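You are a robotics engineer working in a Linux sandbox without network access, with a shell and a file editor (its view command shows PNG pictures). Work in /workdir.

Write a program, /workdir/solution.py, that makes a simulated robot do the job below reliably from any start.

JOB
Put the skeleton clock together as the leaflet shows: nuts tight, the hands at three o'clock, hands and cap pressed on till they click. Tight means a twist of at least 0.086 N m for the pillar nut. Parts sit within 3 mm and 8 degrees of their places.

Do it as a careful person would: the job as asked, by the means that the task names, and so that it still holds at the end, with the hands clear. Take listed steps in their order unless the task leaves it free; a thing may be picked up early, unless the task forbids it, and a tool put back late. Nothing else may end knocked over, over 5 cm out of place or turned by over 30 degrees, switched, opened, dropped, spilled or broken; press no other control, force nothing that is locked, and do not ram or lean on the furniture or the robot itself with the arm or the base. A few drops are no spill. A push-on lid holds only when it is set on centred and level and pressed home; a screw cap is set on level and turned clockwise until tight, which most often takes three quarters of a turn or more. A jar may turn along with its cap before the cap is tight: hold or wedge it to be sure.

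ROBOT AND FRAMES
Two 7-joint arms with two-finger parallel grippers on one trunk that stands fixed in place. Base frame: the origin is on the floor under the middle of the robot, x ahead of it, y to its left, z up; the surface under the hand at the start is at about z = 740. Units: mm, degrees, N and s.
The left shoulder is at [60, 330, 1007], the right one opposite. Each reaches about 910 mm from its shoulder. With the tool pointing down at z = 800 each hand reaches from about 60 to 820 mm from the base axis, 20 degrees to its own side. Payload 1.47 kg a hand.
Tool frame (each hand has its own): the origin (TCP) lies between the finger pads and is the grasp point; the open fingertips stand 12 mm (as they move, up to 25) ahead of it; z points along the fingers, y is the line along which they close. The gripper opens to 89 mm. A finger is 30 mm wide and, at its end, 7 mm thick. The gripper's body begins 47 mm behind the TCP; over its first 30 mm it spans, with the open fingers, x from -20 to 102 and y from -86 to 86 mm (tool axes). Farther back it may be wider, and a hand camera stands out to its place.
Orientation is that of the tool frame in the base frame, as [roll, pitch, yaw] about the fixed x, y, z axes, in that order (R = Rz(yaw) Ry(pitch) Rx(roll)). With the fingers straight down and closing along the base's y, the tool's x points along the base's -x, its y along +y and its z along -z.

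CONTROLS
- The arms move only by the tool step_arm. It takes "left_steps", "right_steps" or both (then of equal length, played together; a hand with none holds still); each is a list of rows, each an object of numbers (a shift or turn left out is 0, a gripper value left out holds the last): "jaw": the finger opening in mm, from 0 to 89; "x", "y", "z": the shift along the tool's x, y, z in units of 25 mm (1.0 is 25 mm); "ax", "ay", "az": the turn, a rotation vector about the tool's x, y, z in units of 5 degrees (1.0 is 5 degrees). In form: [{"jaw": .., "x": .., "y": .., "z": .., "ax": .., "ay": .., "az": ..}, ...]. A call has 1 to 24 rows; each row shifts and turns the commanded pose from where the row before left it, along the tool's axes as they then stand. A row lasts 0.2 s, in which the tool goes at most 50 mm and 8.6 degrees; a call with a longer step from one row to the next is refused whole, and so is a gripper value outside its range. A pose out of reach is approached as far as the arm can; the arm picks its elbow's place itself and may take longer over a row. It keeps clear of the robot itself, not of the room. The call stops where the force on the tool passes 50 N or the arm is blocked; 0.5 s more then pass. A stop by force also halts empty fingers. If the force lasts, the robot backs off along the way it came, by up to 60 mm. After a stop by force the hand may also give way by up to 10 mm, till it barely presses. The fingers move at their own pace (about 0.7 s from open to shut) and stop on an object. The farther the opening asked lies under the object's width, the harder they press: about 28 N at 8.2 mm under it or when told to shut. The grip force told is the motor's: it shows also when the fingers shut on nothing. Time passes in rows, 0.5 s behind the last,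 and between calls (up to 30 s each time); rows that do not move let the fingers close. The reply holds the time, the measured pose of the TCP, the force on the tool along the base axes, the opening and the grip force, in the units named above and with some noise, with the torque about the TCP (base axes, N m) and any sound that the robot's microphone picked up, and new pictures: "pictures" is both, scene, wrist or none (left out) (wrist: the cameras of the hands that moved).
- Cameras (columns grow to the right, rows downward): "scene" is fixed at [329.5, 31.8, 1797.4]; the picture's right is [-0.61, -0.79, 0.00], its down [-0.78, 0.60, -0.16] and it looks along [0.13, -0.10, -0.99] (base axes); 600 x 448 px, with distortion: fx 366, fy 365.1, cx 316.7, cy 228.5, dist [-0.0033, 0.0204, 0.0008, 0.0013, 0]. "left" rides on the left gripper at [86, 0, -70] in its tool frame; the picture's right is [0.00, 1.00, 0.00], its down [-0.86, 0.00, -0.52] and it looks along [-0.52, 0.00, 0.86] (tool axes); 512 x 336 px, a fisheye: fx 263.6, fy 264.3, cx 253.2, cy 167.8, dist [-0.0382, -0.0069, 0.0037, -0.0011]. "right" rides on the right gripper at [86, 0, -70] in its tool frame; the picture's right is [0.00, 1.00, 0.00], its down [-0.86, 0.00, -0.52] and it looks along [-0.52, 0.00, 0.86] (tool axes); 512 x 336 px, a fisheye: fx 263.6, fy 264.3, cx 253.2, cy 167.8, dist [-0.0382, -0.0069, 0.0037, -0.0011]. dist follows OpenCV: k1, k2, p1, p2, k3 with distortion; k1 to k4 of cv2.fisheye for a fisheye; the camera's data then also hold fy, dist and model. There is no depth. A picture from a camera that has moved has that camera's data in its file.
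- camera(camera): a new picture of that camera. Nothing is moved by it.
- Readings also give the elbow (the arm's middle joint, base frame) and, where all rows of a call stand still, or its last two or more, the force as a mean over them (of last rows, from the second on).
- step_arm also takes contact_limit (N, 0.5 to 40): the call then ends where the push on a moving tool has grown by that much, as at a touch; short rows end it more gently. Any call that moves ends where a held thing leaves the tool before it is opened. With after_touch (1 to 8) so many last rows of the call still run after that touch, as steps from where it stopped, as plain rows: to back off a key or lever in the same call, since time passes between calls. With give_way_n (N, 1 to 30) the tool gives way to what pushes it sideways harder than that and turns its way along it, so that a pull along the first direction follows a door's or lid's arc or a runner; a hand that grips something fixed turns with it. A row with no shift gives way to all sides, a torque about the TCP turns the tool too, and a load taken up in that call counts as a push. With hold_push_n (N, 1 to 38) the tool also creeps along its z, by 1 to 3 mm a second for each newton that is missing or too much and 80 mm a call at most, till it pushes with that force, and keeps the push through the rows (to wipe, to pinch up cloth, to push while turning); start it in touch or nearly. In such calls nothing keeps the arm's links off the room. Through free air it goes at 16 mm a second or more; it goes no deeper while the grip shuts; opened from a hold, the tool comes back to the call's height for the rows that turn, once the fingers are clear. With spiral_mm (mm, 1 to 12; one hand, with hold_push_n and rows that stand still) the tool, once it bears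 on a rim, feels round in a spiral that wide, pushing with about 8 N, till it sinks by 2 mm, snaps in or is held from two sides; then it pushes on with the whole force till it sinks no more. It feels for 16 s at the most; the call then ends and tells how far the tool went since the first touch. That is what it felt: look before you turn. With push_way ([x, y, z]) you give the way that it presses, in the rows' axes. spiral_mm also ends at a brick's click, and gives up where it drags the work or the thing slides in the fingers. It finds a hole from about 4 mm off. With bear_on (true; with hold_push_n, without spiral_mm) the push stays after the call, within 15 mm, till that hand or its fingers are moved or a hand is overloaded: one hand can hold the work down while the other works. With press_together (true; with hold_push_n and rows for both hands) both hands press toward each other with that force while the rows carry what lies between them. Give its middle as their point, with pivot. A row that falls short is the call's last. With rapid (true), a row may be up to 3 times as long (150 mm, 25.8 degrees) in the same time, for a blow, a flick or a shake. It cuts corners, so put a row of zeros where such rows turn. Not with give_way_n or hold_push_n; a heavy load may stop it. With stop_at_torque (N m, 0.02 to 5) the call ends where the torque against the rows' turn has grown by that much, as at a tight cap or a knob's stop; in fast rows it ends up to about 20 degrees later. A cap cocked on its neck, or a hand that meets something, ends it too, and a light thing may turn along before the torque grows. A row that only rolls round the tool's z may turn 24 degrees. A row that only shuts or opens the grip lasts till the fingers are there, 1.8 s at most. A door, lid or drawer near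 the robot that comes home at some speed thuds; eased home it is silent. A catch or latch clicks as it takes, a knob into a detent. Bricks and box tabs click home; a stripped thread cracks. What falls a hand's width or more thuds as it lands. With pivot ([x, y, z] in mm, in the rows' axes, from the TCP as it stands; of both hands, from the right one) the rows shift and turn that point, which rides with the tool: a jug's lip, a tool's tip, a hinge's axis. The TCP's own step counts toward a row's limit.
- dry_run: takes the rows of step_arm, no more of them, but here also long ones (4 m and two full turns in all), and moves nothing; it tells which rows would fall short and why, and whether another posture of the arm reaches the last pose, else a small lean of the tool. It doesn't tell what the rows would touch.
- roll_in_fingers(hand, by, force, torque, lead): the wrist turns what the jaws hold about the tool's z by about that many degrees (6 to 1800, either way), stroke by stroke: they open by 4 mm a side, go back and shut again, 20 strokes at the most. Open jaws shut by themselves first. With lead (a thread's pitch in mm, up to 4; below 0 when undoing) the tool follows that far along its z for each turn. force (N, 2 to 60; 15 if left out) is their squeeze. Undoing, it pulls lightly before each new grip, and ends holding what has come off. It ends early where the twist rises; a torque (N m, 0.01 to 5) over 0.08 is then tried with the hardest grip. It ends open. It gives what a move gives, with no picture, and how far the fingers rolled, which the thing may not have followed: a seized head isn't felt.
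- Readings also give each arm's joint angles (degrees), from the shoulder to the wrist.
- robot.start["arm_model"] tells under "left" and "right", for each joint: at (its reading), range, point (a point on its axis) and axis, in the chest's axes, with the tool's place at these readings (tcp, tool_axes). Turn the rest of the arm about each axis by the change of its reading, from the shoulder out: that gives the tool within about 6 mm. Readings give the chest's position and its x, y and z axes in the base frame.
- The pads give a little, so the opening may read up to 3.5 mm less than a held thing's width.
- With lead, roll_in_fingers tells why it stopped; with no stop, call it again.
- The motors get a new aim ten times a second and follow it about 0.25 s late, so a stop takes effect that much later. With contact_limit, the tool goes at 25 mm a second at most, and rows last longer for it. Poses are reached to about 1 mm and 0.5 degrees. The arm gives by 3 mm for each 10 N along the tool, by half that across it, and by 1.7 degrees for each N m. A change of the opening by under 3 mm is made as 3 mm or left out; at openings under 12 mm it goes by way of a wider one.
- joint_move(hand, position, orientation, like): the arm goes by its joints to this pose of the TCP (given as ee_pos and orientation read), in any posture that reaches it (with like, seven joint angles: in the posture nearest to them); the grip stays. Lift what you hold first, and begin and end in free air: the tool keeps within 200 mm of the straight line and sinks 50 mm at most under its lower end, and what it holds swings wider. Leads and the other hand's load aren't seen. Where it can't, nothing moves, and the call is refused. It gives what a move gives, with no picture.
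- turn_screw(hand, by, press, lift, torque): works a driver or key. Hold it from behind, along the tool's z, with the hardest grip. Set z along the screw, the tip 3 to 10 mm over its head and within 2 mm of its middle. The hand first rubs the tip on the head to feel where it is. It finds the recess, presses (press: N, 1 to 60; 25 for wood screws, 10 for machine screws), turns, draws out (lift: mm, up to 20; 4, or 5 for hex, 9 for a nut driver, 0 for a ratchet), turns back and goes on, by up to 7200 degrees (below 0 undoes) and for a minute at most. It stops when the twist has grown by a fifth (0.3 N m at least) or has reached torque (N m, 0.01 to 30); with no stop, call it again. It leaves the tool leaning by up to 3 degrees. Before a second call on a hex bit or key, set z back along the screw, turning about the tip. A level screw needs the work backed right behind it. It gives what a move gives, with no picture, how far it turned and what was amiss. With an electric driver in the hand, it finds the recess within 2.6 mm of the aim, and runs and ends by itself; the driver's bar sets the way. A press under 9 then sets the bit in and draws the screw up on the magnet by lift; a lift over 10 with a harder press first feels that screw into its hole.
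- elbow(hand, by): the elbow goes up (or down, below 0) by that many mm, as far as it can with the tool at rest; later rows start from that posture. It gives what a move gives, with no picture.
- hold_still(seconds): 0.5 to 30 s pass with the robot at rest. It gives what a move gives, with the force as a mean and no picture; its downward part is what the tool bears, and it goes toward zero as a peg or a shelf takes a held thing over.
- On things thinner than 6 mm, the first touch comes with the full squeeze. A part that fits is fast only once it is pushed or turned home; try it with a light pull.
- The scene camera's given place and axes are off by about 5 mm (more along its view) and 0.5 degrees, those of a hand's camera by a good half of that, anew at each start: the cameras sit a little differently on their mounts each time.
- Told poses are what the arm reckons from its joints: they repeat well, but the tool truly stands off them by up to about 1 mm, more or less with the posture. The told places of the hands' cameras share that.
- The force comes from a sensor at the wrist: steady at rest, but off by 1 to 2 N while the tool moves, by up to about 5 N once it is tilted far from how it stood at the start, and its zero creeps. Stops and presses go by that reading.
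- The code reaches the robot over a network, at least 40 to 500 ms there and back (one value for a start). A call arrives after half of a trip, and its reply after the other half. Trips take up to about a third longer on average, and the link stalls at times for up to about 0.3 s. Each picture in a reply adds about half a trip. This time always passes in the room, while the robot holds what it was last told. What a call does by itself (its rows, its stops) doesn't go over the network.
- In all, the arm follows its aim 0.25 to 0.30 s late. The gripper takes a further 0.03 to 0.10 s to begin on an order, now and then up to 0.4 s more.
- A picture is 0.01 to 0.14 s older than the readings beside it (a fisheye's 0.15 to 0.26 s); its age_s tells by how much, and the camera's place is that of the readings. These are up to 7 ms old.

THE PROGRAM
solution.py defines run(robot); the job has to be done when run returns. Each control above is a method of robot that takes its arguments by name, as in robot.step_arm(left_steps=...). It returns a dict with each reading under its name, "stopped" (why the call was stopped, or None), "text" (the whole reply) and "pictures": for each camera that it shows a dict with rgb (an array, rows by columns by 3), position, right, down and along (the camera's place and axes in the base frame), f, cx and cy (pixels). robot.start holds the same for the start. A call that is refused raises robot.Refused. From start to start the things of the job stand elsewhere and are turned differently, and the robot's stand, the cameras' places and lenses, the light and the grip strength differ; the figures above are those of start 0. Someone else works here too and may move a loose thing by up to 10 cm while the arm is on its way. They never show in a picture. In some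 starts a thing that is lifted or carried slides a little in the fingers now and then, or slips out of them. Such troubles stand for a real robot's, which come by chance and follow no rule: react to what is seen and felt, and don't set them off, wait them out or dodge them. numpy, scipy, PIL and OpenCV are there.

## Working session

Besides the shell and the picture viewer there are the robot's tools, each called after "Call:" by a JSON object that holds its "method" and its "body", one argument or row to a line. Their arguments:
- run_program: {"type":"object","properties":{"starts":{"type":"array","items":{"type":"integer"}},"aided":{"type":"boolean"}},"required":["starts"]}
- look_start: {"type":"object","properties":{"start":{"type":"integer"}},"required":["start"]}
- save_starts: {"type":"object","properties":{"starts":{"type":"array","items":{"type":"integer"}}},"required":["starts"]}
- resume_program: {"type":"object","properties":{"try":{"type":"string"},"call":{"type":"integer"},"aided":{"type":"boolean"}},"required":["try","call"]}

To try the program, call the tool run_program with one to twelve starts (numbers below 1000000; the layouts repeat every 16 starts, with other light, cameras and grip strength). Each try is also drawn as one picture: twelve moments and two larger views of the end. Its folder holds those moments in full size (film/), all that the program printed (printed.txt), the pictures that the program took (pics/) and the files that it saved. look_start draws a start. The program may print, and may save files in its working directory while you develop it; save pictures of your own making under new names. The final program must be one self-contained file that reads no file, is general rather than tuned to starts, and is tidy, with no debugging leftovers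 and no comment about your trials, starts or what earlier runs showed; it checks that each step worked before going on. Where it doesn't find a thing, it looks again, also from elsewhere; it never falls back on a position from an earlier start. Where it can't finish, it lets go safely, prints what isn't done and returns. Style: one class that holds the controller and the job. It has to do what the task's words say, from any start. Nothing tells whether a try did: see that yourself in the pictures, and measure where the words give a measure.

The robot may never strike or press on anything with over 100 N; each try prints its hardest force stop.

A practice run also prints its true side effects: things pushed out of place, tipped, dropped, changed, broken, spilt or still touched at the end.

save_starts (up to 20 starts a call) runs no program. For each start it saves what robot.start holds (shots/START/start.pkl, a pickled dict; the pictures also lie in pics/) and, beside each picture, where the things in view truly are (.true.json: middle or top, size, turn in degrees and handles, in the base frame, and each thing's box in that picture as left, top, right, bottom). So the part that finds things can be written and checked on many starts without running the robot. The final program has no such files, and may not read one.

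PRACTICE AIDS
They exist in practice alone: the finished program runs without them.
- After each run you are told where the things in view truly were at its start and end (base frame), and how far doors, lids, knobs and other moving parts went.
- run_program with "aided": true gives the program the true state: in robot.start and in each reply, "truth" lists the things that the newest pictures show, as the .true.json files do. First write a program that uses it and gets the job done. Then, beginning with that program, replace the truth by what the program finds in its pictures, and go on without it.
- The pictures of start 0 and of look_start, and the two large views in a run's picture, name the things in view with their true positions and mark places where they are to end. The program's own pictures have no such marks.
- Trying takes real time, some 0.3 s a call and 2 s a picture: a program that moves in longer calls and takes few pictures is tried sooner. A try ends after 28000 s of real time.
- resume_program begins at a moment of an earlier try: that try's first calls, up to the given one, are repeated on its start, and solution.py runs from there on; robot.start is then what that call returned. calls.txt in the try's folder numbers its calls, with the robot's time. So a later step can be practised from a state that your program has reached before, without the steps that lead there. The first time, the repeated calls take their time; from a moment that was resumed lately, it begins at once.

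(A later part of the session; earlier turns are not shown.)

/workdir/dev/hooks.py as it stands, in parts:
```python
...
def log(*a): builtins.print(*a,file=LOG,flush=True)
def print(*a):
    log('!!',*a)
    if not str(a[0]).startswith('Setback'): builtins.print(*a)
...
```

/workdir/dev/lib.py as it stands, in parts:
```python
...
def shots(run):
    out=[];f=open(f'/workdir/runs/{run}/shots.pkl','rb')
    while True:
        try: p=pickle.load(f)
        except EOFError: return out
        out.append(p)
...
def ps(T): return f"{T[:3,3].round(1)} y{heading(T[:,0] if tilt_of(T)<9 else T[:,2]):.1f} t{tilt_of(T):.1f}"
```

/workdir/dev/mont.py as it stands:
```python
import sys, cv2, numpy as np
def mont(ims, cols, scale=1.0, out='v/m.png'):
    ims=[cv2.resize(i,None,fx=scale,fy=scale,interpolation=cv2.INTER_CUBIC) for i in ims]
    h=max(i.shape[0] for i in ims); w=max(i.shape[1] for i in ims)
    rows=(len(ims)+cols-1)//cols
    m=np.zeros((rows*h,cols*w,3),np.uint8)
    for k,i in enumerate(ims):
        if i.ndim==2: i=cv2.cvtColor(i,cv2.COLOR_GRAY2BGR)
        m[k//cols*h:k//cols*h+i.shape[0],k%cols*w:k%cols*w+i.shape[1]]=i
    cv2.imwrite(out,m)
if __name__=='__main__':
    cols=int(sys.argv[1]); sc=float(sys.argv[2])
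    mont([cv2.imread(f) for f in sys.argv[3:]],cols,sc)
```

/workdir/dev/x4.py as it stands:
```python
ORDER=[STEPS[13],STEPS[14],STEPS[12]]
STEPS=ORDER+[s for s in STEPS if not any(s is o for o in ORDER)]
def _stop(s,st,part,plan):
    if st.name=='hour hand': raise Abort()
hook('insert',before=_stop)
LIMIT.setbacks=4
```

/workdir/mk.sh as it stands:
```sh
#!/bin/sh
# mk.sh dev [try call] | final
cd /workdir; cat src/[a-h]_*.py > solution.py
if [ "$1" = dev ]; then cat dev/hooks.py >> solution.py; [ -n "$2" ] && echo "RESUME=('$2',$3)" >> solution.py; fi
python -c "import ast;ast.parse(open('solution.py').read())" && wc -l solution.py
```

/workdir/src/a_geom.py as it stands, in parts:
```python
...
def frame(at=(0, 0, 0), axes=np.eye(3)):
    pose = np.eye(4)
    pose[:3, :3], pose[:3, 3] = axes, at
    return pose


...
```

```bash
cd /workdir; for s in 6 10; do awk '/^== /{f=1} f' runs/018_start$s/log.txt | cut -c1-170 | head -90; echo; done
```

```text
== minute hand [c71 t133 cpu55]
  examine minute hand [803.1  70.7 739.8] y-2.9 t0.0 s0.81 (err [1. 1. 0.] y-3.0 t0)
    joints park [c72 t168 cpu55] J[-35, -53, 25, 148, 20, 82, -22] side 133 ez 1223
   -> left minute hand [802.7  70.7 739.6] y-3.2 t0.1 s0.78 (err [ 0.  1. -0.] y-3.0 t0) [c79 t184 cpu58] J[-2, 58, 36, 64, -35, 49, -64] side 66 ez 1128
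  grasp minute hand left w 13.4 jaw 29.4 tilt 24 roll -16 cost 6.0
    grasp c81 [ 0.2 -0.3 -0. ] [-0.   0.   0.2] s0.80 L207
   held 13.2 [-0.4 -0.5 -1.1] [0.2 0.1 0.3]
  place [448.3 161.6 740.2] y0.2 t0.2 tool tilt 24 roll -9
== minute hand [c91 t215 cpu59]
  examine minute hand [448.8 161.6 740. ] y0.5 t0.0 s0.78 (err [0. 1. 0.] y0.0 t0)
    joints relax [c92 t218 cpu59] J[-33, -41, 53, 150, 56, 45, -48] side -162 ez 1249
   -> left minute hand [448.9 162.1 739.7] y-0.1 t0.1 s0.65 (err [ 1.  1. -0.] y0.0 t0) [c99 t232 cpu61] J[31, 4, -8, 139, -4, 37, 84] side -2 ez 1296
  grasp minute hand left w 13.4 jaw 29.4 tilt 0 roll -37 cost 0.0
    grasp c101 [-0.2 -0.1 -0. ] [0.  0.  0.1] s0.77 L239
   held 13.2 [-0.3 -0.3 -0.2] [ 0.  -0.1  0.7]
    line_up c108 [ 0.  -0.2 -0.2] [ 0.1 -0.1 -0.3] s0.73 L142
    clock [667.6 147.2 739.9] y91.4 t0.2 0.60 [([667.0, 146.0], 91.0)]
    slide to 10.0: 9.9 [-0.2 -0.6] [-1.8 -1.3  1.5]
    slide to -1.5: 0.3 [-0.1 -0.4] [-3.3 -1.5  3.2]
    clock [667.6 147.5 739.9] y91.3 t0.2 0.59 [([667.0, 146.0], 91.0)]
    confirm c115 skew -2.4 [-0.3 -0.1  0.6]
    slide to -3.5: 1.6 [0.7 0.2] [-0.3 -0.1  1.2]
    shove [668.4 147.4 873.2] y31.4 t179.8 [-1.   0.1  3.4] 8.1
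    shove [668.3 147.3 873. ] y31.4 t179.6 [0.1 0.2 6.4] 8.1
    shove [668.4 147.4 872.9] y31.4 t179.3 [-1.7  0.9  9. ] 4.9
    shove [668.4 147.4 872.9] y31.4 t179.2 [-4.4  1.4 13.4] 4.9
    shove [668.3 147.5 872.9] y31.4 t179.1 [-4.3  0.8 15.5] 4.9
    shove [668.2 147.5 872.9] y31.4 t178.8 [-3.1  0.9 18.8] 4.9
    shove [668.1 147.5 872.8] y31.4 t178.5 [-0.8  0.5 20.6] 4.9
    shove [667.9 147.3 872.9] y31.4 t178.4 [-3.2  1.2 24.6] 4.9
    shove [667.8 147.3 872.8] y31.4 t178.2 [-3.4  0.8 26.8] 5.1
    shove [667.8 147.3 872.7] y31.4 t178.3 [-2.   0.6 29.8] 5.1
    shove [667.8 147.3 872.6] y31.4 t178.2 [-3.9  1.1 32.6] 5.1
    heard snap
    shove [667.7 147.5 871.9] y31.4 t178.2 [-3.4  0.3 33.9] 5.1
    shove [668.2 147.3 871.8] y31.4 t179.9 [ 3.2 -0.5 -0.8] 4.9
    clock [667.8 147.4 739.8] y91.4 t0.2 0.58 [([667.0, 146.0], 91.0)]
    confirm c135 skew 2.7 [ 0.2  0.1 -0.8]
  DONE minute hand [668.  147.2 837.9] y94.1 t0.2 s0.65 (err [ 1.  1. -1.] y94.0 t0) [c136 t294 cpu62]
== centre cap [c136 t294 cpu62]
  examine centre cap [447.1 -57.9 739.9] y-0.0 t0.0 s0.68 (err [ 1.  0. -1.] y-49.0 t0)
   -> left centre cap [446.4 -58.  739.7] y-0.1 t0.0 s0.64 (err [ 0.  0. -1.] y-49.0 t0) [c142 t306 cpu62] J[22, 26, 24, 109, -10, 46, -74] side 43 ez 1248
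  grasp centre cap left w 13.6 jaw 29.6 tilt 0 roll 0 cost 0.0
    grasp c144 [ 0.4 -0.1 -0. ] [ 0.   0.  -0.1] s0.80 L104
   held 14.0 [ 0.1 -0.4 -0.7] [0.2 0.  0.3]
    line_up c151 [-0.2  0.1 -0.2] [-0.1  0.1  0. ] s0.58 L134
    clock [667.6 146.8 739.9] y91.4 t0.2 0.60 [([667.0, 146.0], 91.0)]
    slide to 1.0: 2.1 [ 0.1 -0.2] [ 0.4 -0.1  0.3]
    slide to -1.5: 0.2 [ 0.3 -0.5] [0.  0.1 2.5]
    clock [668.  146.9 739.9] y91.4 t0.2 0.57 [([667.0, 146.0], 91.0)]
    confirm c158 skew 0.0 [-0.1 -0.3 -0.4]
    slide to -3.5: 2.1 [ 0.3 -0.3] [0.  0.1 0.9]
    shove [668.  146.2 885.6] y-13.7 t179.9 [-0.8  0.3  3.2] 0.0
    shove [667.8 146.2 885.5] y-13.6 t179.9 [-0.1  0.3  6.5] 0.0
    shove [668.  146.2 885.3] y-13.6 t179.8 [-1.6  0.9  9.4] 0.0
    shove [668.6 145.9 885.2] y-13.6 t179.7 [-3.2  1.4 13. ] 0.0
    shove [668.6 146.  885.1] y-13.7 t179.6 [-3.3  0.9 15.3] 0.0
    shove [668.4 145.9 885. ] y-13.7 t179.3 [-2.1  0.7 17.2] 0.0
    heard snap
    shove [667.3 146.2 884.2] y-13.6 t179.2 [-3.4  1.3 20.2] 0.0
    shove [667.8 146.2 885.3] y-13.7 t179.8 [-0.1 -0.1  0. ] 0.0
    clock [668.2 147.1 739.9] y91.5 t0.3 0.56 [([667.0, 146.0], 91.0)]
    confirm c173 skew 0.0 [ 0.3 -0.3 -0.6]
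  DONE centre cap [668.1 146.5 847.2] y92.1 t0.3 s0.64 (err [ 1.  0. -1.] y-18.0 t0) [c174 t355 cpu63]
== hour hand [c174 t355 cpu63]
  examine hour hand [577.2 -25.8 747.6] y-79.5 t0.0 s0.37 (err [6. 1. 6.] y-86.0 t90)
   -> left hour hand [578.5 -25.1 745.8] y-176.4 t89.9 s0.43 (err [ 1.  1. -1.] y-86.0 t90) [c180 t367 cpu65] J[16, 42, 24, 83, -15, 58, -72] side 49 ez 1193
  grasp hour hand left w 13.4 jaw 29.4 tilt 42 roll 51 cost 16.6
    grasp c182 [ 0.9 -0.5 -0. ] [-0.  -0.  -0.3] s0.58 L283
   held 13.2 [ 0.4 -0.1 -0.3] [ 0.  -0.4  0.6]
  place [416.9 -45.7 747.6] y119.5 t24.0 tool tilt 24 roll -11
    stop [c188 t388 cpu66] stopped in row 14 (left hand): the held thing left the tool; the commanded pose is now the measured one [ 0.8 -0.4  0.3]
!! Setback: the hour hand slipped out of the fingers
  recover [c188 t388 cpu66] [426.5 -62.2 795.9] y119.9 t156.0 0.0 J[46, 44, 4, 81, -7, 79, -8] side 9 ez 1183 ["left joints allow a turn about the tool's z of: [190.0, -2
== hour hand [c189 t389 cpu66]
  examine hour hand [417.6 -46.7 740. ] y-150.2 t0.0 s0.43 (err [-4. 32.  0.] y162.0 t0)
   -> left None [c195 t401 cpu68] J[52, 20, -4, 117, -2, 43, 82] side -6 ez 1266
  examine hour hand [424.5 -95.  739.6] y162.1 t0.1 s0.68 (err [ 1.  0. -0.] y162.0 t0)
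   -> left hour hand [424.4 -94.6 739.2] y162.3 t0.2 s0.69 (err [ 1.  1. -1.] y162.0 t0) [c201 t413 cpu70] J[25, 28, 27, 108, -12, 47, -72] side 51 ez 1244
end [c201 t413 cpu70]

== minute hand [c72 t143 cpu30]
  examine minute hand [786.2  98.9 740. ] y-2.7 t0.0 s0.71 (err [ 1. -0.  0.] y-3.0 t0)
    joints park [c73 t168 cpu30] J[-35, -53, 25, 149, 20, 82, -22] side 136 ez 1222
   -> left minute hand [785.6  98.7 739.8] y-3.2 t0.0 s0.75 (err [ 0. -0.  0.] y-3.0 t0) [c80 t184 cpu32] J[32, 59, -26, 59, 23, 54, 72] side -43 ez 1116
  grasp minute hand left w 13.4 jaw 29.4 tilt 24 roll -18 cost 5.5
    grasp c83 [ 0.3 -0.4 -0. ] [-0. -0.  0.] s0.79 L208
   held 13.1 [ 0.7 -0.1 -1.4] [-0.6  0.4  1.5]
  place [398.2 135.4 740.4] y0.1 t0.1 tool tilt 24 roll -0
== minute hand [c93 t216 cpu33]
  examine minute hand [398.4 135.4 740. ] y0.5 t0.0 s0.75 (err [ 0. -1.  0.] y0.0 t0)
    joints relax [c94 t219 cpu33] J[26, -33, 4, 159, 4, 30, -2] side -11 ez 1281
   -> left minute hand [397.8 135.4 739.7] y-0.2 t0.1 s0.73 (err [-0. -1. -0.] y0.0 t0) [c101 t236 cpu36] J[1, -2, 26, 146, 6, 36, -86] side -6 ez 1302
  grasp minute hand left w 13.4 jaw 29.4 tilt 0 roll 90 cost 0.0
    grasp c103 [ 0.2  0.2 -0.1] [-0. -0.  0.] s0.74 L345
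   held 13.1 [ 0.2  0.3 -0.2] [-0.6  0.7  0.9]
    line_up c110 [-0.1 -1.2  0.1] [-0.1  0.6  0.3] s0.40 L403
    clock [622.2 157.6 740.1] y-87.1 t0.2 0.58 [([622.0, 158.0], -87.0)]
    slide to 10.0: 9.8 [-0.2 -0.1] [ 0.2  0.  -0.1]
    slide to -1.5: 0.3 [0.2 0. ] [-1.3  0.6  3.6]
    clock [622.4 157.7 740. ] y-87.1 t0.1 0.58 [([622.0, 158.0], -87.0)]
    confirm c117 skew -1.3 [-0.5  0.3 -1.3]
    slide to -3.5: 2.1 [-0.   0.4] [-0.5  0.8  0.8]
    shove [622.3 158.  873.7] y-26.8 t179.9 [-1.4  1.3  3.4] 7.9
    shove [622.4 158.  873.6] y-26.8 t179.8 [-3.9  2.3  8.2] 7.9
    shove [622.3 158.  873.6] y-26.8 t179.6 [-3.4  1.9 10.3] 7.9
    shove [622.2 158.  873.5] y-26.8 t179.3 [-2.7  1.9 13.6] 7.9
    shove [622.2 158.  873.4] y-26.8 t179.2 [-4.2  2.5 16.7] 7.9
    shove [622.  158.  873.3] y-26.8 t178.9 [-1.7  1.  19.8] 7.9
    shove [622.  158.  873.3] y-26.8 t178.8 [-3.   1.6 22.8] 8.5
    heard snap
    shove [622.1 158.  872.5] y-27.2 t178.3 [-2.6  1.7 23.9] 4.9
    shove [622.5 158.  872.6] y-27.2 t179.4 [ 2.2  0.6 -2. ] 4.9
    clock [622.4 157.8 740.1] y-87.1 t0.1 0.59 [([622.0, 158.0], -87.0)]
    confirm c133 skew -0.3 [-0.2  0.1 -1.7]
  DONE minute hand [622.  157.8 837.4] y-87.4 t0.0 s0.73 (err [-0. -1. -1.] y-87.0 t0) [c134 t297 cpu37]
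== centre cap [c134 t297 cpu37]
  examine centre cap [ 566.  -149.7  740. ] y-0.0 t0.0 s0.52 (err [ 1.  1. -1.] y-5.0 t90)
   -> left centre cap [ 565.5 -144.5  746.4] y-93.9 t91.3 s0.47 (err [ 0.  0. -1.] y-5.0 t90) [c140 t310 cpu38] J[39, 56, 11, 57, -13, 68, 86] side 17 ez 1129
  grasp centre cap left w 13.6 jaw 29.6 tilt 5 roll -51 cost 16.6
    grasp c142 [ 0.2 -0.1 -0. ] [ 0.  -0.   0.3] s0.56 L131
   held 13.7 [-0.6 -0.4 -0.5] [-0.9  0.3  0.3]
  place [ 446.3 -202.6  744.3] y-60.2 t36.0 tool tilt 60 roll -9
== centre cap [c152 t339 cpu39]
  examine centre cap [ 445.8 -203.   740. ] y-60.1 t0.0 s0.47 (err [ 1. -2. -1.] y-49.0 t0)
    joints relax [c153 t342 cpu39] J[51, 17, -5, 134, -23, -33, 14] side 3 ez 1271
   -> left centre cap [ 444.8 -201.8  739.7] y-0.0 t0.0 s0.65 (err [-0. -1. -1.] y-49.0 t0) [c160 t359 cpu40] J[61, 45, -9, 75, 4, 59, 79] side -17 ez 1176
  grasp centre cap left w 13.6 jaw 29.6 tilt 0 roll -6 cost 0.0
    grasp c162 [ 0.1 -0.3 -0. ] [ 0.  0. -0.] s0.81 L102
   held 13.7 [-0.   0.  -0.4] [-0.7  0.4  0.1]
    line_up c169 [-0.8 -0.3 -0.2] [0.  0.5 0. ] s0.46 L120
    clock [622.5 157.7 739.9] y-87.3 t0.1 0.58 [([622.0, 158.0], -87.0)]
    slide to 1.0: 1.0 [ 0.2 -0.2] [-0.6  0.6  0.2]
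    slide to -1.5: 0.2 [ 0.3 -0.1] [-1.8  0.9  2.7]
    clock [622.3 157.6 740.1] y-87.2 t0.1 0.60 [([622.0, 158.0], -87.0)]
    confirm c176 skew 0.0 [-0.  -0.  -0.2]
    slide to -3.5: 2.6 [ 0.7 -0.6] [-0.5  0.5  0.5]
    shove [623.  156.7 886.3] y-12.2 t179.8 [-1.6  0.9  3.2] 0.0
    shove [622.8 156.8 886.3] y-12.2 t179.6 [-0.9  0.6  6.5] 0.0
    shove [622.9 156.8 886.2] y-12.2 t179.5 [-2.1  1.   9.5] 0.0
    shove [623.1 156.8 886.1] y-12.2 t179.4 [-4.5  1.6 14. ] 0.0
    shove [623.  156.8 886. ] y-12.2 t179.2 [-3.6  1.5 15.7] 0.0
    shove [622.9 157.  885.9] y-12.2 t178.9 [-2.7  1.4 18.7] 0.0
    shove [623.1 157.4 885.2] y-12.2 t178.8 [-3.2  1.9 21. ] 0.0
    shove [623.  157.5 885.1] y-12.2 t178.6 [-2.7  1.4 23.5] 0.0
    shove [623.  157.4 885.1] y-12.2 t178.6 [-4.1  1.7 26.4] 0.0
    shove [622.8 157.4 885. ] y-12.2 t178.3 [-3.8  1.7 30. ] 0.0
    heard snap
    shove [622.1 157.5 884.7] y-12.2 t178.0 [-3.4  1.7 32. ] 0.0
    shove [622.4 157.1 885.7] y-12.2 t179.9 [-0.7  0.5 -0.6] 0.0
    clock [622.3 157.8 740. ] y-87.2 t0.1 0.61 [([622.0, 158.0], -87.0)]
    confirm c195 skew 0.0 [ 0.4  0.1 -0.5]
  DONE centre cap [622.5 157.7 847.5] y-87.1 t0.1 s0.65 (err [ 1. -0. -0.] y-1.0 t0) [c196 t418 cpu40]
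== hour hand [c196 t418 cpu40]
  examine hour hand [451.6  48.  740.2] y-15.6 t0.0 s0.74 (err [ 0. -1.  0.] y-15.0 t0)
   -> left hour hand [451.4  47.8 739.6] y-16.1 t0.1 s0.74 (err [ 0. -1. -0.] y-15.0 t0) [c202 t430 cpu42] J[18, 16, 16, 123, -2, 41, -79] side 20 ez 1275
end [c202 t430 cpu42]
```

```bash
cd /workdir/dev; export OMP_NUM_THREADS=1 OPENBLAS_NUM_THREADS=1; cat > moved.py <<'EOF'
"""moved.py RUN : which things moved between which pictures"""
from lib import *
for run in sys.argv[1:]:
    last={};print(run)
    for p in shots(run):
        for t in p['truth'] or []:
            n=t['name']
            if n=='pillar nut': continue
            c=np.r_[t['centre'],t['tilt']]
            if n in last and np.abs(c-last[n][0]).max()>2.5 and c[2]<800 and last[n][0][2]<800 and not (n!='clock back' and c[2]>772): print('   ',n,last[n][0],'c',last[n][1],'->',c,'c',p['call'],p['tag'])
            last[n]=c,p['call']
EOF
python moved.py 018_start10; python - <<'EOF'
from lib import *
for p in shots('018_start10'):
    if 133<p['call']<162: print(p['call'],p['hand'],p['tag'],ps(frame(p['tcp'],p['R'])),p['R'][:,0],p['R'][:,2])
EOF
sed -n '140,156p' ../runs/018_start10/calls.txt
```

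```text
018_start10
    great wheel [767. 156. 759.   0.] c 83 -> [763. 156. 759.  43.] c 97 look_round
    minute hand [787. 133. 744.   0.] c 83 -> [398. 170. 744.   0.] c 97 look_round
    copper wheel [543. -29. 767.   0.] c 133 -> [594. -89. 764.  56.] c 136 look_round
    centre cap [ 565. -151.  747.   90.] c 142 -> [ 445. -201.  747.    0.] c 156 look_round
136 left look_round [ 565.3 -149.9  825.5] y-123.6 t176.6 [-0.55 -0.83  0.06] [-0.03 -0.05 -1.  ]
138 left look_round [ 565.4 -149.6  825.7] y-43.7 t176.9 [ 0.72 -0.69  0.05] [ 0.04 -0.04 -1.  ]
140 left look_round [ 564.5 -149.8  826. ] y30.9 t176.9 [0.8  0.59 0.05] [ 0.05  0.03 -1.  ]
142 left grasp [ 564.  -152.9  814.2] y-94.0 t175.3 [-0.07 -0.99  0.08] [-0.01 -0.08 -1.  ]
156 left look_round [ 445.5 -202.9  826.6] y-134.1 t176.6 [-0.69 -0.72  0.06] [-0.04 -0.04 -1.  ]
158 left look_round [ 445.3 -203.4  826.9] y-52.3 t176.8 [ 0.59 -0.81  0.06] [ 0.03 -0.04 -1.  ]
160 left look_round [ 445.4 -203.7  826.6] y24.3 t177.0 [0.9  0.44 0.05] [ 0.05  0.02 -1.  ]
140 310.5 s step_arm
141 316.7 s step_arm
142 317.8 s step_arm
143 319.6 s step_arm
144 323.8 s step_arm
145 325.3 s step_arm
146 326.9 s step_arm
147 328.6 s step_arm
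148 331.9 s step_arm
149 333.1 s step_arm
150 335.9 s step_arm
151 337.6 s step_arm
152 339.3 s step_arm
153 342.0 s step_arm
154 345.2 s joint_move
155 349.5 s step_arm
156 350.6 s step_arm
```

```bash
cd /workdir
cat > dev/sum.sh <<'EOF'
#!/bin/sh
# sum.sh NNN : setbacks and ends of a batch
cd /workdir/runs; for d in $1_start*; do echo "# $d"; awk '/^== /{n=$2" "$3" "$4} /^!! /{print "  ",n,":",substr($0,4,150)} /^Traceback/{print "   CRASH"} /^end/{print "  ",$0}' $d/log.txt; done
EOF
chmod +x dev/sum.sh; ./mk.sh dev
```

```text
1829 solution.py
```

Call:
{"method": "run_program", "body": {
  "starts": [16,17,18,21,22,23,25,26],
  "aided": true
}}

```text
start 16: the program ran to its end; ended at 341 s after 144 calls; force stops 0; side effects: none; picture: runs/019_start16/film.png
truly, at the start (base frame, mm): clock back middle [582.0, 1.0, 797.0], turned -89.0 degrees; spring barrel middle [504.0, -353.0, 760.0], turned 40.0 degrees; great wheel middle [731.0, 69.0, 759.0], turned -179.0 degrees; copper wheel middle [704.0, -343.0, 759.0], turned 164.0 degrees; escape wheel middle [366.0, -130.0, 759.0], turned 153.0 degrees; blued anchor middle [850.0, -263.0, 759.0], turned -68.0 degrees; front plate middle [595.0, 206.0, 760.0], turned -104.0 degrees; small wheel middle [385.0, 11.0, 747.0], turned -152.0 degrees; hour wheel middle [720.0, -55.0, 756.0], turned -81.0 degrees; enamel dial middle [438.0, 245.0, 756.0], turned -104.0 degrees; pillar nut middle [613.0, -166.0, 753.0], turned -169.0 degrees; pillar nut middle [647.0, -207.0, 753.0], turned -146.0 degrees; pillar nut middle [575.0, -328.0, 746.0], turned -90.0 degrees; hour hand middle [514.0, -172.0, 752.0], turned -90.0 degrees; minute hand middle [704.0, -14.0, 744.0], turned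 -3.0 degrees; centre cap middle [522.0, -240.0, 755.0], turned 174.0 degrees
truly, at the end (base frame, mm): clock back middle [582.0, 1.0, 797.0], turned -89.0 degrees; spring barrel middle [546.0, 1.0, 779.0], turned 74.0 degrees; great wheel middle [365.0, -254.0, 759.0], turned 150.0 degrees; copper wheel middle [704.0, -343.0, 759.0], turned 164.0 degrees; escape wheel middle [366.0, -130.0, 759.0], turned 153.0 degrees; blued anchor middle [850.0, -263.0, 759.0], turned -68.0 degrees; front plate middle [595.0, 206.0, 760.0], turned -104.0 degrees; small wheel middle [385.0, 11.0, 747.0], turned -152.0 degrees; hour wheel middle [720.0, -55.0, 756.0], turned -81.0 degrees; enamel dial middle [438.0, 245.0, 756.0], turned -104.0 degrees; pillar nut middle [613.0, -166.0, 753.0], turned -169.0 degrees; pillar nut middle [647.0, -207.0, 753.0], turned -146.0 degrees; pillar nut middle [575.0, -328.0, 746.0], turned -90.0 degrees; hour hand middle [514.0, -172.0, 752.0], turned -90.0 degrees; minute hand middle [704.0, -14.0, 744.0], turned -3.0 degrees; centre cap middle [522.0, -240.0, 755.0], turned 174.0 degrees
aborted at great wheel
[c144 t341 cpu52] setbacks 8

start 17: the program ran to its end; ended at 1818 s after 657 calls; force stops 0; side effects: none; picture: runs/019_start17/film.png
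truly, at the start (base frame, mm): clock back middle [590.0, 50.0, 797.0], turned -90.0 degrees; spring barrel middle [557.0, -333.0, 760.0], turned -16.0 degrees; great wheel middle [671.0, -301.0, 759.0], turned 73.0 degrees; copper wheel middle [868.0, -262.0, 759.0], turned 135.0 degrees; escape wheel middle [615.0, -180.0, 767.0], turned -113.0 degrees; blued anchor middle [751.0, -55.0, 759.0], turned 112.0 degrees; front plate middle [655.0, 304.0, 760.0], turned -83.0 degrees; small wheel middle [361.0, 67.0, 747.0], turned -90.0 degrees; hour wheel middle [417.0, -194.0, 752.0], turned -152.0 degrees; enamel dial middle [495.0, 284.0, 756.0], turned -83.0 degrees; pillar nut middle [603.0, -65.0, 749.0], turned 86.0 degrees; pillar nut middle [550.0, -126.0, 753.0], turned 157.0 degrees; pillar nut middle [566.0, -182.0, 753.0], turned 103.0 degrees; hour hand middle [433.0, 1.0, 744.0], turned -87.0 degrees; minute hand middle [742.0, -13.0, 744.0], turned 92.0 degrees; centre cap middle [520.0, -190.0, 754.0], turned 155.0 degrees
truly, at the end (base frame, mm): clock back middle [589.0, 50.0, 797.0], turned -89.0 degrees; spring barrel middle [553.0, 49.0, 779.0], turned 13.0 degrees; great wheel middle [589.0, 50.0, 778.0], turned 120.0 degrees; copper wheel middle [602.0, 19.0, 778.0], turned -120.0 degrees; escape wheel middle [626.0, 33.0, 778.0], turned -109.0 degrees; blued anchor middle [628.0, 59.0, 778.0], turned -90.0 degrees; front plate middle [607.0, 50.0, 808.0], turned -89.0 degrees; small wheel middle [577.0, 74.0, 811.0], turned -37.0 degrees; hour wheel middle [589.0, 50.0, 816.0], turned -136.0 degrees; enamel dial middle [589.0, 50.0, 824.0], turned -89.0 degrees; pillar nut middle [561.0, 106.0, 809.0], turned -100.0 degrees; pillar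 nut middle [562.0, -6.0, 809.0], turned 143.0 degrees; hour hand middle [590.0, 29.0, 834.0], turned -87.0 degrees; minute hand middle [623.0, 48.0, 843.0], turned -94.0 degrees; centre cap middle [589.0, 50.0, 854.0], turned 171.0 degrees; dial rest middle [562.0, 293.0, 746.0], turned -83.0 degrees
The clock is put together.
[c657 t1818 cpu99] setbacks 0

start 18: the program ran to its end; ended at 1841 s after 667 calls; force stops 0; side effects: none; picture: runs/019_start18/film.png
truly, at the start (base frame, mm): clock back middle [595.0, 101.0, 797.0], turned -92.0 degrees; spring barrel middle [871.0, -197.0, 760.0], turned -75.0 degrees; great wheel middle [587.0, -294.0, 759.0], turned 141.0 degrees; copper wheel middle [672.0, -225.0, 759.0], turned -174.0 degrees; escape wheel middle [411.0, 91.0, 759.0], turned -1.0 degrees; blued anchor middle [365.0, -94.0, 759.0], turned -105.0 degrees; front plate middle [662.0, 305.0, 760.0], turned -89.0 degrees; small wheel middle [592.0, -30.0, 755.0], turned 83.0 degrees; hour wheel middle [353.0, 1.0, 752.0], turned -121.0 degrees; enamel dial middle [501.0, 302.0, 756.0], turned -89.0 degrees; pillar nut middle [560.0, -114.0, 753.0], turned -169.0 degrees; pillar nut middle [599.0, -129.0, 753.0], turned -97.0 degrees; pillar nut middle [469.0, -254.0, 746.0], turned -19.0 degrees; hour hand middle [499.0, -35.0, 752.0], turned -132.0 degrees; minute hand middle [718.0, 91.0, 744.0], turned -2.0 degrees; centre cap middle [580.0, -227.0, 747.0], turned -47.0 degrees
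truly, at the end (base frame, mm): clock back middle [595.0, 101.0, 797.0], turned -92.0 degrees; spring barrel middle [559.0, 102.0, 779.0], turned -45.0 degrees; escape wheel middle [631.0, 83.0, 778.0], turned -40.0 degrees; front plate middle [613.0, 100.0, 808.0], turned -92.0 degrees; small wheel middle [584.0, 125.0, 811.0], turned 58.0 degrees; hour wheel middle [595.0, 101.0, 816.0], turned -138.0 degrees; enamel dial middle [595.0, 101.0, 824.0], turned -92.0 degrees; pillar nut middle [565.0, 46.0, 809.0], turned 128.0 degrees; hour hand middle [594.0, 80.0, 834.0], turned -92.0 degrees; minute hand middle [628.0, 99.0, 843.0], turned -93.0 degrees; centre cap middle [595.0, 101.0, 854.0], turned -62.0 degrees; dial rest middle [569.0, 303.0, 746.0], turned -89.0 degrees
The clock is put together.
[c667 t1841 cpu101] setbacks 1

start 21: the program ran to its end; ended at 2048 s after 840 calls; force stops 0; side effects: none; picture: runs/019_start21/film.png
truly, at the start (base frame, mm): clock back middle [690.0, 50.0, 797.0], turned -90.0 degrees; spring barrel middle [840.0, 129.0, 760.0], turned 123.0 degrees; great wheel middle [839.0, -79.0, 767.0], turned -72.0 degrees; copper wheel middle [478.0, -119.0, 759.0], turned 7.0 degrees; escape wheel middle [526.0, -38.0, 759.0], turned 144.0 degrees; blued anchor middle [477.0, -232.0, 759.0], turned 168.0 degrees; front plate middle [775.0, 286.0, 760.0], turned -81.0 degrees; small wheel middle [775.0, -323.0, 747.0], turned 165.0 degrees; hour wheel middle [847.0, -291.0, 752.0], turned -172.0 degrees; enamel dial middle [616.0, 260.0, 756.0], turned -81.0 degrees; pillar nut middle [702.0, -58.0, 750.0], turned 3.0 degrees; pillar nut middle [651.0, -160.0, 753.0], turned -91.0 degrees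; pillar nut middle [662.0, -299.0, 746.0], turned 114.0 degrees; hour hand middle [635.0, -83.0, 752.0], turned -21.0 degrees; minute hand middle [840.0, 19.0, 744.0], turned 15.0 degrees; centre cap middle [700.0, -310.0, 747.0], turned 144.0 degrees
truly, at the end (base frame, mm): clock back middle [649.0, 65.0, 797.0], turned -89.0 degrees; spring barrel middle [613.0, 64.0, 779.0], turned 110.0 degrees; great wheel middle [649.0, 65.0, 778.0], turned -67.0 degrees; copper wheel middle [661.0, 34.0, 778.0], turned -7.0 degrees; escape wheel middle [686.0, 48.0, 778.0], turned -154.0 degrees; front plate middle [667.0, 65.0, 808.0], turned -89.0 degrees; small wheel middle [637.0, 88.0, 811.0], turned -87.0 degrees; hour wheel middle [649.0, 65.0, 816.0], turned -161.0 degrees; enamel dial middle [649.0, 65.0, 824.0], turned -89.0 degrees; pillar nut middle [620.0, 120.0, 809.0], turned -161.0 degrees; pillar nut middle [622.0, 8.0, 809.0], turned 167.0 degrees; hour hand middle [650.0, 44.0, 834.0], turned -88.0 degrees; minute hand middle [683.0, 65.0, 843.0], turned -89.0 degrees; centre cap middle [649.0, 65.0, 854.0], turned -89.0 degrees
The clock is put together.
[c840 t2048 cpu113] setbacks 3

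start 22: the program ran to its end; ended at 1199 s after 572 calls; force stops 0; side effects: none; picture: runs/019_start22/film.png
truly, at the start (base frame, mm): clock back middle [667.0, 146.0, 797.0], turned 91.0 degrees; spring barrel middle [768.0, -263.0, 760.0], turned 136.0 degrees; great wheel middle [834.0, 210.0, 759.0], turned -134.0 degrees; copper wheel middle [517.0, -143.0, 759.0], turned -17.0 degrees; escape wheel middle [693.0, -130.0, 767.0], turned -84.0 degrees; blued anchor middle [564.0, -120.0, 747.0], turned -170.0 degrees; front plate middle [772.0, 446.0, 755.0], turned -16.0 degrees; small wheel middle [866.0, 74.0, 747.0], turned 99.0 degrees; hour wheel middle [471.0, 50.0, 752.0], turned -57.0 degrees; enamel dial middle [586.0, 390.0, 756.0], turned -99.0 degrees; pillar nut middle [704.0, 21.0, 753.0], turned -1.0 degrees; pillar nut middle [674.0, -76.0, 753.0], turned -33.0 degrees; pillar nut middle [676.0, -198.0, 746.0], turned -26.0 degrees; hour hand middle [575.0, -47.0, 746.0], turned -86.0 degrees; minute hand middle [804.0, 104.0, 744.0], turned -3.0 degrees; centre cap middle [446.0, -58.0, 747.0], turned -49.0 degrees
truly, at the end (base frame, mm): clock back middle [667.0, 146.0, 797.0], turned 91.0 degrees; spring barrel middle [703.0, 147.0, 779.0], turned -136.0 degrees; great wheel middle [667.0, 146.0, 778.0], turned -113.0 degrees; copper wheel middle [654.0, 177.0, 778.0], turned -30.0 degrees; escape wheel middle [427.0, -184.0, 753.0], turned -165.0 degrees; blued anchor middle [564.0, -120.0, 747.0], turned -170.0 degrees; front plate middle [772.0, 446.0, 755.0], turned -16.0 degrees; small wheel middle [866.0, 74.0, 747.0], turned 99.0 degrees; hour wheel middle [471.0, 50.0, 752.0], turned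 -57.0 degrees; enamel dial middle [586.0, 390.0, 756.0], turned -99.0 degrees; pillar nut middle [704.0, 21.0, 753.0], turned -1.0 degrees; pillar nut middle [674.0, -76.0, 753.0], turned -33.0 degrees; pillar nut middle [676.0, -198.0, 746.0], turned -26.0 degrees; hour hand middle [575.0, -47.0, 746.0], turned -86.0 degrees; minute hand middle [804.0, 104.0, 744.0], turned -3.0 degrees; centre cap middle [446.0, -58.0, 747.0], turned -49.0 degrees
Stopped: the escape wheel is nowhere to be seen. Not fitted: escape wheel, blued anchor, front plate, pillar nut, pillar nut, pillar nut, small wheel, hour wheel, enamel dial, hour hand, minute hand, centre cap
[c568 t1199 cpu251] setbacks 5

start 23: the program ran to its end; ended at 1619 s after 660 calls; force stops 0; side effects: none; picture: runs/019_start23/film.png
truly, at the start (base frame, mm): clock back middle [590.0, 50.0, 797.0], turned -90.0 degrees; spring barrel middle [892.0, -231.0, 760.0], turned 178.0 degrees; great wheel middle [383.0, -68.0, 759.0], turned 107.0 degrees; copper wheel middle [597.0, -300.0, 759.0], turned -150.0 degrees; escape wheel middle [762.0, -25.0, 759.0], turned -99.0 degrees; blued anchor middle [389.0, -180.0, 759.0], turned -62.0 degrees; front plate middle [734.0, 258.0, 760.0], turned -90.0 degrees; small wheel middle [444.0, 164.0, 747.0], turned 104.0 degrees; hour wheel middle [618.0, -221.0, 760.0], turned 52.0 degrees; enamel dial middle [572.0, 258.0, 756.0], turned -90.0 degrees; pillar nut middle [583.0, -69.0, 751.0], turned -135.0 degrees; pillar nut middle [582.0, -138.0, 753.0], turned 118.0 degrees; pillar nut middle [548.0, -210.0, 753.0], turned 90.0 degrees; hour hand middle [387.0, 35.0, 744.0], turned 47.0 degrees; minute hand middle [738.0,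 40.0, 744.0], turned 5.0 degrees; centre cap middle [384.0, -225.0, 747.0], turned -80.0 degrees
truly, at the end (base frame, mm): clock back middle [590.0, 50.0, 797.0], turned -89.0 degrees; spring barrel middle [554.0, 49.0, 779.0], turned -166.0 degrees; great wheel middle [590.0, 50.0, 778.0], turned 119.0 degrees; copper wheel middle [603.0, 19.0, 778.0], turned -44.0 degrees; escape wheel middle [627.0, 33.0, 778.0], turned -100.0 degrees; blued anchor middle [629.0, 59.0, 778.0], turned -91.0 degrees; front plate middle [608.0, 50.0, 808.0], turned -89.0 degrees; small wheel middle [579.0, 74.0, 811.0], turned 163.0 degrees; hour wheel middle [590.0, 49.0, 816.0], turned 67.0 degrees; enamel dial middle [590.0, 50.0, 824.0], turned -89.0 degrees; pillar nut middle [562.0, 105.0, 809.0], turned 79.0 degrees; pillar nut middle [563.0, -7.0, 809.0], turned 156.0 degrees; hour hand middle [590.0, 29.0, 834.0], turned -89.0 degrees; minute hand middle [624.0, 50.0, 843.0], turned -90.0 degrees; centre cap middle [590.0, 50.0, 854.0], turned -50.0 degrees; dial rest middle [640.0, 258.0, 746.0], turned -90.0 degrees
The clock is put together.
[c660 t1619 cpu100] setbacks 0

start 25: the program ran to its end; ended at 1995 s after 779 calls; force stops 0; side effects: none; picture: runs/019_start25/film.png
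truly, at the start (base frame, mm): clock back middle [541.0, -50.0, 797.0], turned 88.0 degrees; spring barrel middle [717.0, -69.0, 760.0], turned -14.0 degrees; great wheel middle [797.0, -193.0, 767.0], turned 75.0 degrees; copper wheel middle [779.0, -395.0, 759.0], turned 74.0 degrees; escape wheel middle [475.0, -322.0, 759.0], turned 179.0 degrees; blued anchor middle [799.0, -138.0, 748.0], turned 1.0 degrees; front plate middle [700.0, 193.0, 760.0], turned -94.0 degrees; small wheel middle [682.0, 66.0, 747.0], turned -33.0 degrees; hour wheel middle [706.0, -368.0, 752.0], turned -98.0 degrees; enamel dial middle [539.0, 204.0, 756.0], turned -94.0 degrees; pillar nut middle [622.0, -177.0, 753.0], turned 140.0 degrees; pillar nut middle [610.0, -228.0, 753.0], turned -126.0 degrees; pillar nut middle [593.0, -325.0, 753.0], turned -29.0 degrees; hour hand middle [454.0, -225.0, 744.0], turned -109.0 degrees; minute hand middle [798.0, -72.0, 744.0], turned -12.0 degrees; centre cap middle [526.0, -377.0, 747.0], turned -28.0 degrees
truly, at the end (base frame, mm): clock back middle [541.0, -51.0, 797.0], turned 88.0 degrees; spring barrel middle [577.0, -52.0, 779.0], turned -16.0 degrees; great wheel middle [540.0, -50.0, 778.0], turned 134.0 degrees; copper wheel middle [530.0, -19.0, 778.0], turned -153.0 degrees; escape wheel middle [505.0, -32.0, 778.0], turned -165.0 degrees; blued anchor middle [502.0, -58.0, 778.0], turned 86.0 degrees; front plate middle [524.0, -50.0, 808.0], turned 88.0 degrees; small wheel middle [553.0, -75.0, 811.0], turned -71.0 degrees; hour wheel middle [540.0, -51.0, 816.0], turned -70.0 degrees; enamel dial middle [541.0, -51.0, 824.0], turned 87.0 degrees; pillar nut middle [567.0, -108.0, 809.0], turned -168.0 degrees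; pillar nut middle [571.0, 4.0, 809.0], turned -71.0 degrees; pillar nut middle [475.0, -48.0, 809.0], turned -33.0 degrees; hour hand middle [541.0, -30.0, 834.0], turned 89.0 degrees; minute hand middle [507.0, -52.0, 843.0], turned 93.0 degrees; centre cap middle [541.0, -51.0, 854.0], turned 0.0 degrees
The clock is put together.
[c779 t1995 cpu307] setbacks 2

start 26: the program ran to its end; ended at 3795 s after 588 calls; force stops 0; side effects: none; picture: runs/019_start26/film.png
truly, at the start (base frame, mm): clock back middle [622.0, 158.0, 797.0], turned -87.0 degrees; spring barrel middle [712.0, -225.0, 760.0], turned 87.0 degrees; great wheel middle [767.0, 156.0, 759.0], turned 80.0 degrees; copper wheel middle [543.0, -29.0, 767.0], turned -106.0 degrees; escape wheel middle [750.0, -159.0, 759.0], turned 95.0 degrees; blued anchor middle [812.0, -197.0, 759.0], turned -78.0 degrees; front plate middle [720.0, 418.0, 760.0], turned -80.0 degrees; small wheel middle [539.0, -89.0, 755.0], turned -63.0 degrees; hour wheel middle [693.0, -64.0, 760.0], turned 97.0 degrees; enamel dial middle [561.0, 391.0, 756.0], turned -80.0 degrees; pillar nut middle [610.0, 37.0, 750.0], turned 1.0 degrees; pillar nut middle [606.0, -25.0, 753.0], turned -7.0 degrees; pillar nut middle [490.0, -116.0, 746.0], turned 168.0 degrees; hour hand middle [471.0, 43.0, 744.0], turned -15.0 degrees; minute hand middle [787.0, 133.0, 744.0], turned -3.0 degrees; centre cap middle [565.0, -151.0, 747.0], turned -5.0 degrees
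truly, at the end (base frame, mm): clock back middle [619.0, 161.0, 797.0], turned -87.0 degrees; spring barrel middle [583.0, 159.0, 779.0], turned 144.0 degrees; great wheel middle [619.0, 160.0, 778.0], turned 83.0 degrees; copper wheel middle [633.0, 130.0, 778.0], turned -131.0 degrees; escape wheel middle [657.0, 146.0, 778.0], turned -174.0 degrees; front plate middle [637.0, 162.0, 808.0], turned -87.0 degrees; small wheel middle [539.0, -89.0, 755.0], turned -63.0 degrees; hour wheel middle [693.0, -64.0, 760.0], turned 97.0 degrees; enamel dial middle [561.0, 391.0, 756.0], turned -80.0 degrees; pillar nut middle [588.0, 215.0, 809.0], turned -124.0 degrees; pillar nut middle [594.0, 103.0, 809.0], turned -85.0 degrees; pillar nut middle [685.0, 164.0, 809.0], turned -153.0 degrees; hour hand middle [471.0, 43.0, 744.0], turned -15.0 degrees; minute hand middle [787.0, 133.0, 744.0], turned -3.0 degrees; centre cap middle [565.0, -151.0, 747.0], turned -5.0 degrees; dial rest middle [628.0, 403.0, 746.0], turned -80.0 degrees
aborted at pillar nut
[c588 t3795 cpu87] setbacks 7
```

```bash
cd /workdir; dev/sum.sh 019
```

```text
# 019_start16
   spring barrel [c72 : Setback: the spring barrel slipped out of the fingers
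   great wheel [c114 : Setback: the arm fell short of its goal
   great wheel [c138 : Setback: the arm fell short of its goal
   great wheel [c139 : Setback: the arm fell short of its goal
   great wheel [c140 : Setback: the arm fell short of its goal
   great wheel [c141 : Setback: the arm fell short of its goal
   great wheel [c142 : Setback: the arm fell short of its goal
   great wheel [c143 : Setback: the arm fell short of its goal
   end [c144 t341 cpu52]
# 019_start17
   centre cap [c618 : The clock is put together.
   end [c657 t1818 cpu99]
# 019_start18
   centre cap [c561 : Setback: the centre cap slipped out of the fingers
   centre cap [c620 : The clock is put together.
   end [c667 t1841 cpu101]
# 019_start21
    : Setback: the arm fell short of its goal
   hour hand [c595 : Setback: the fingers did not get hold of the hour hand
   centre cap [c739 : Setback: the centre cap slipped out of the fingers
   centre cap [c792 : The clock is put together.
   end [c840 t2048 cpu113]
# 019_start22
   escape wheel [c217 : Setback: the escape wheel has moved
   escape wheel [c227 : Setback: the robot refused step_arm: row 1 steps farther than a row can; nothing moved
   escape wheel [c227 : Setback: the robot refused step_arm: row 1 steps farther than a row can; nothing moved
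   escape wheel [c227 : Setback: the robot refused step_arm: row 1 steps farther than a row can; nothing moved
   escape wheel [c227 : Setback: the robot refused step_arm: row 1 steps farther than a row can; nothing moved
   escape wheel [c270 : Stopped: the escape wheel is nowhere to be seen. Not fitted: escape wheel, blued anchor, front plate, pillar nut, pillar nut, pillar nut, small wheel,
   end [c568 t1199 cpu251]
# 019_start23
   centre cap [c620 : The clock is put together.
   end [c660 t1619 cpu100]
# 019_start25
   blued anchor [c224 : Setback: the blued anchor slipped out of the fingers
   front plate [c330 : Setback: the front plate slipped out of the fingers
   centre cap [c740 : The clock is put together.
   end [c779 t1995 cpu307]
# 019_start26
   spring barrel [c90 : Setback: the spring barrel slipped out of the fingers
   pillar nut [c458 : Setback: the nut is not tight yet
   pillar nut [c458 : Setback: the nut is not tight yet
   pillar nut [c458 : Setback: the nut is not tight yet
   pillar nut [c458 : Setback: the nut is not tight yet
   pillar nut [c458 : Setback: the nut is not tight yet
   pillar nut [c458 : Setback: the nut is not tight yet
   end [c588 t3795 cpu87]
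```

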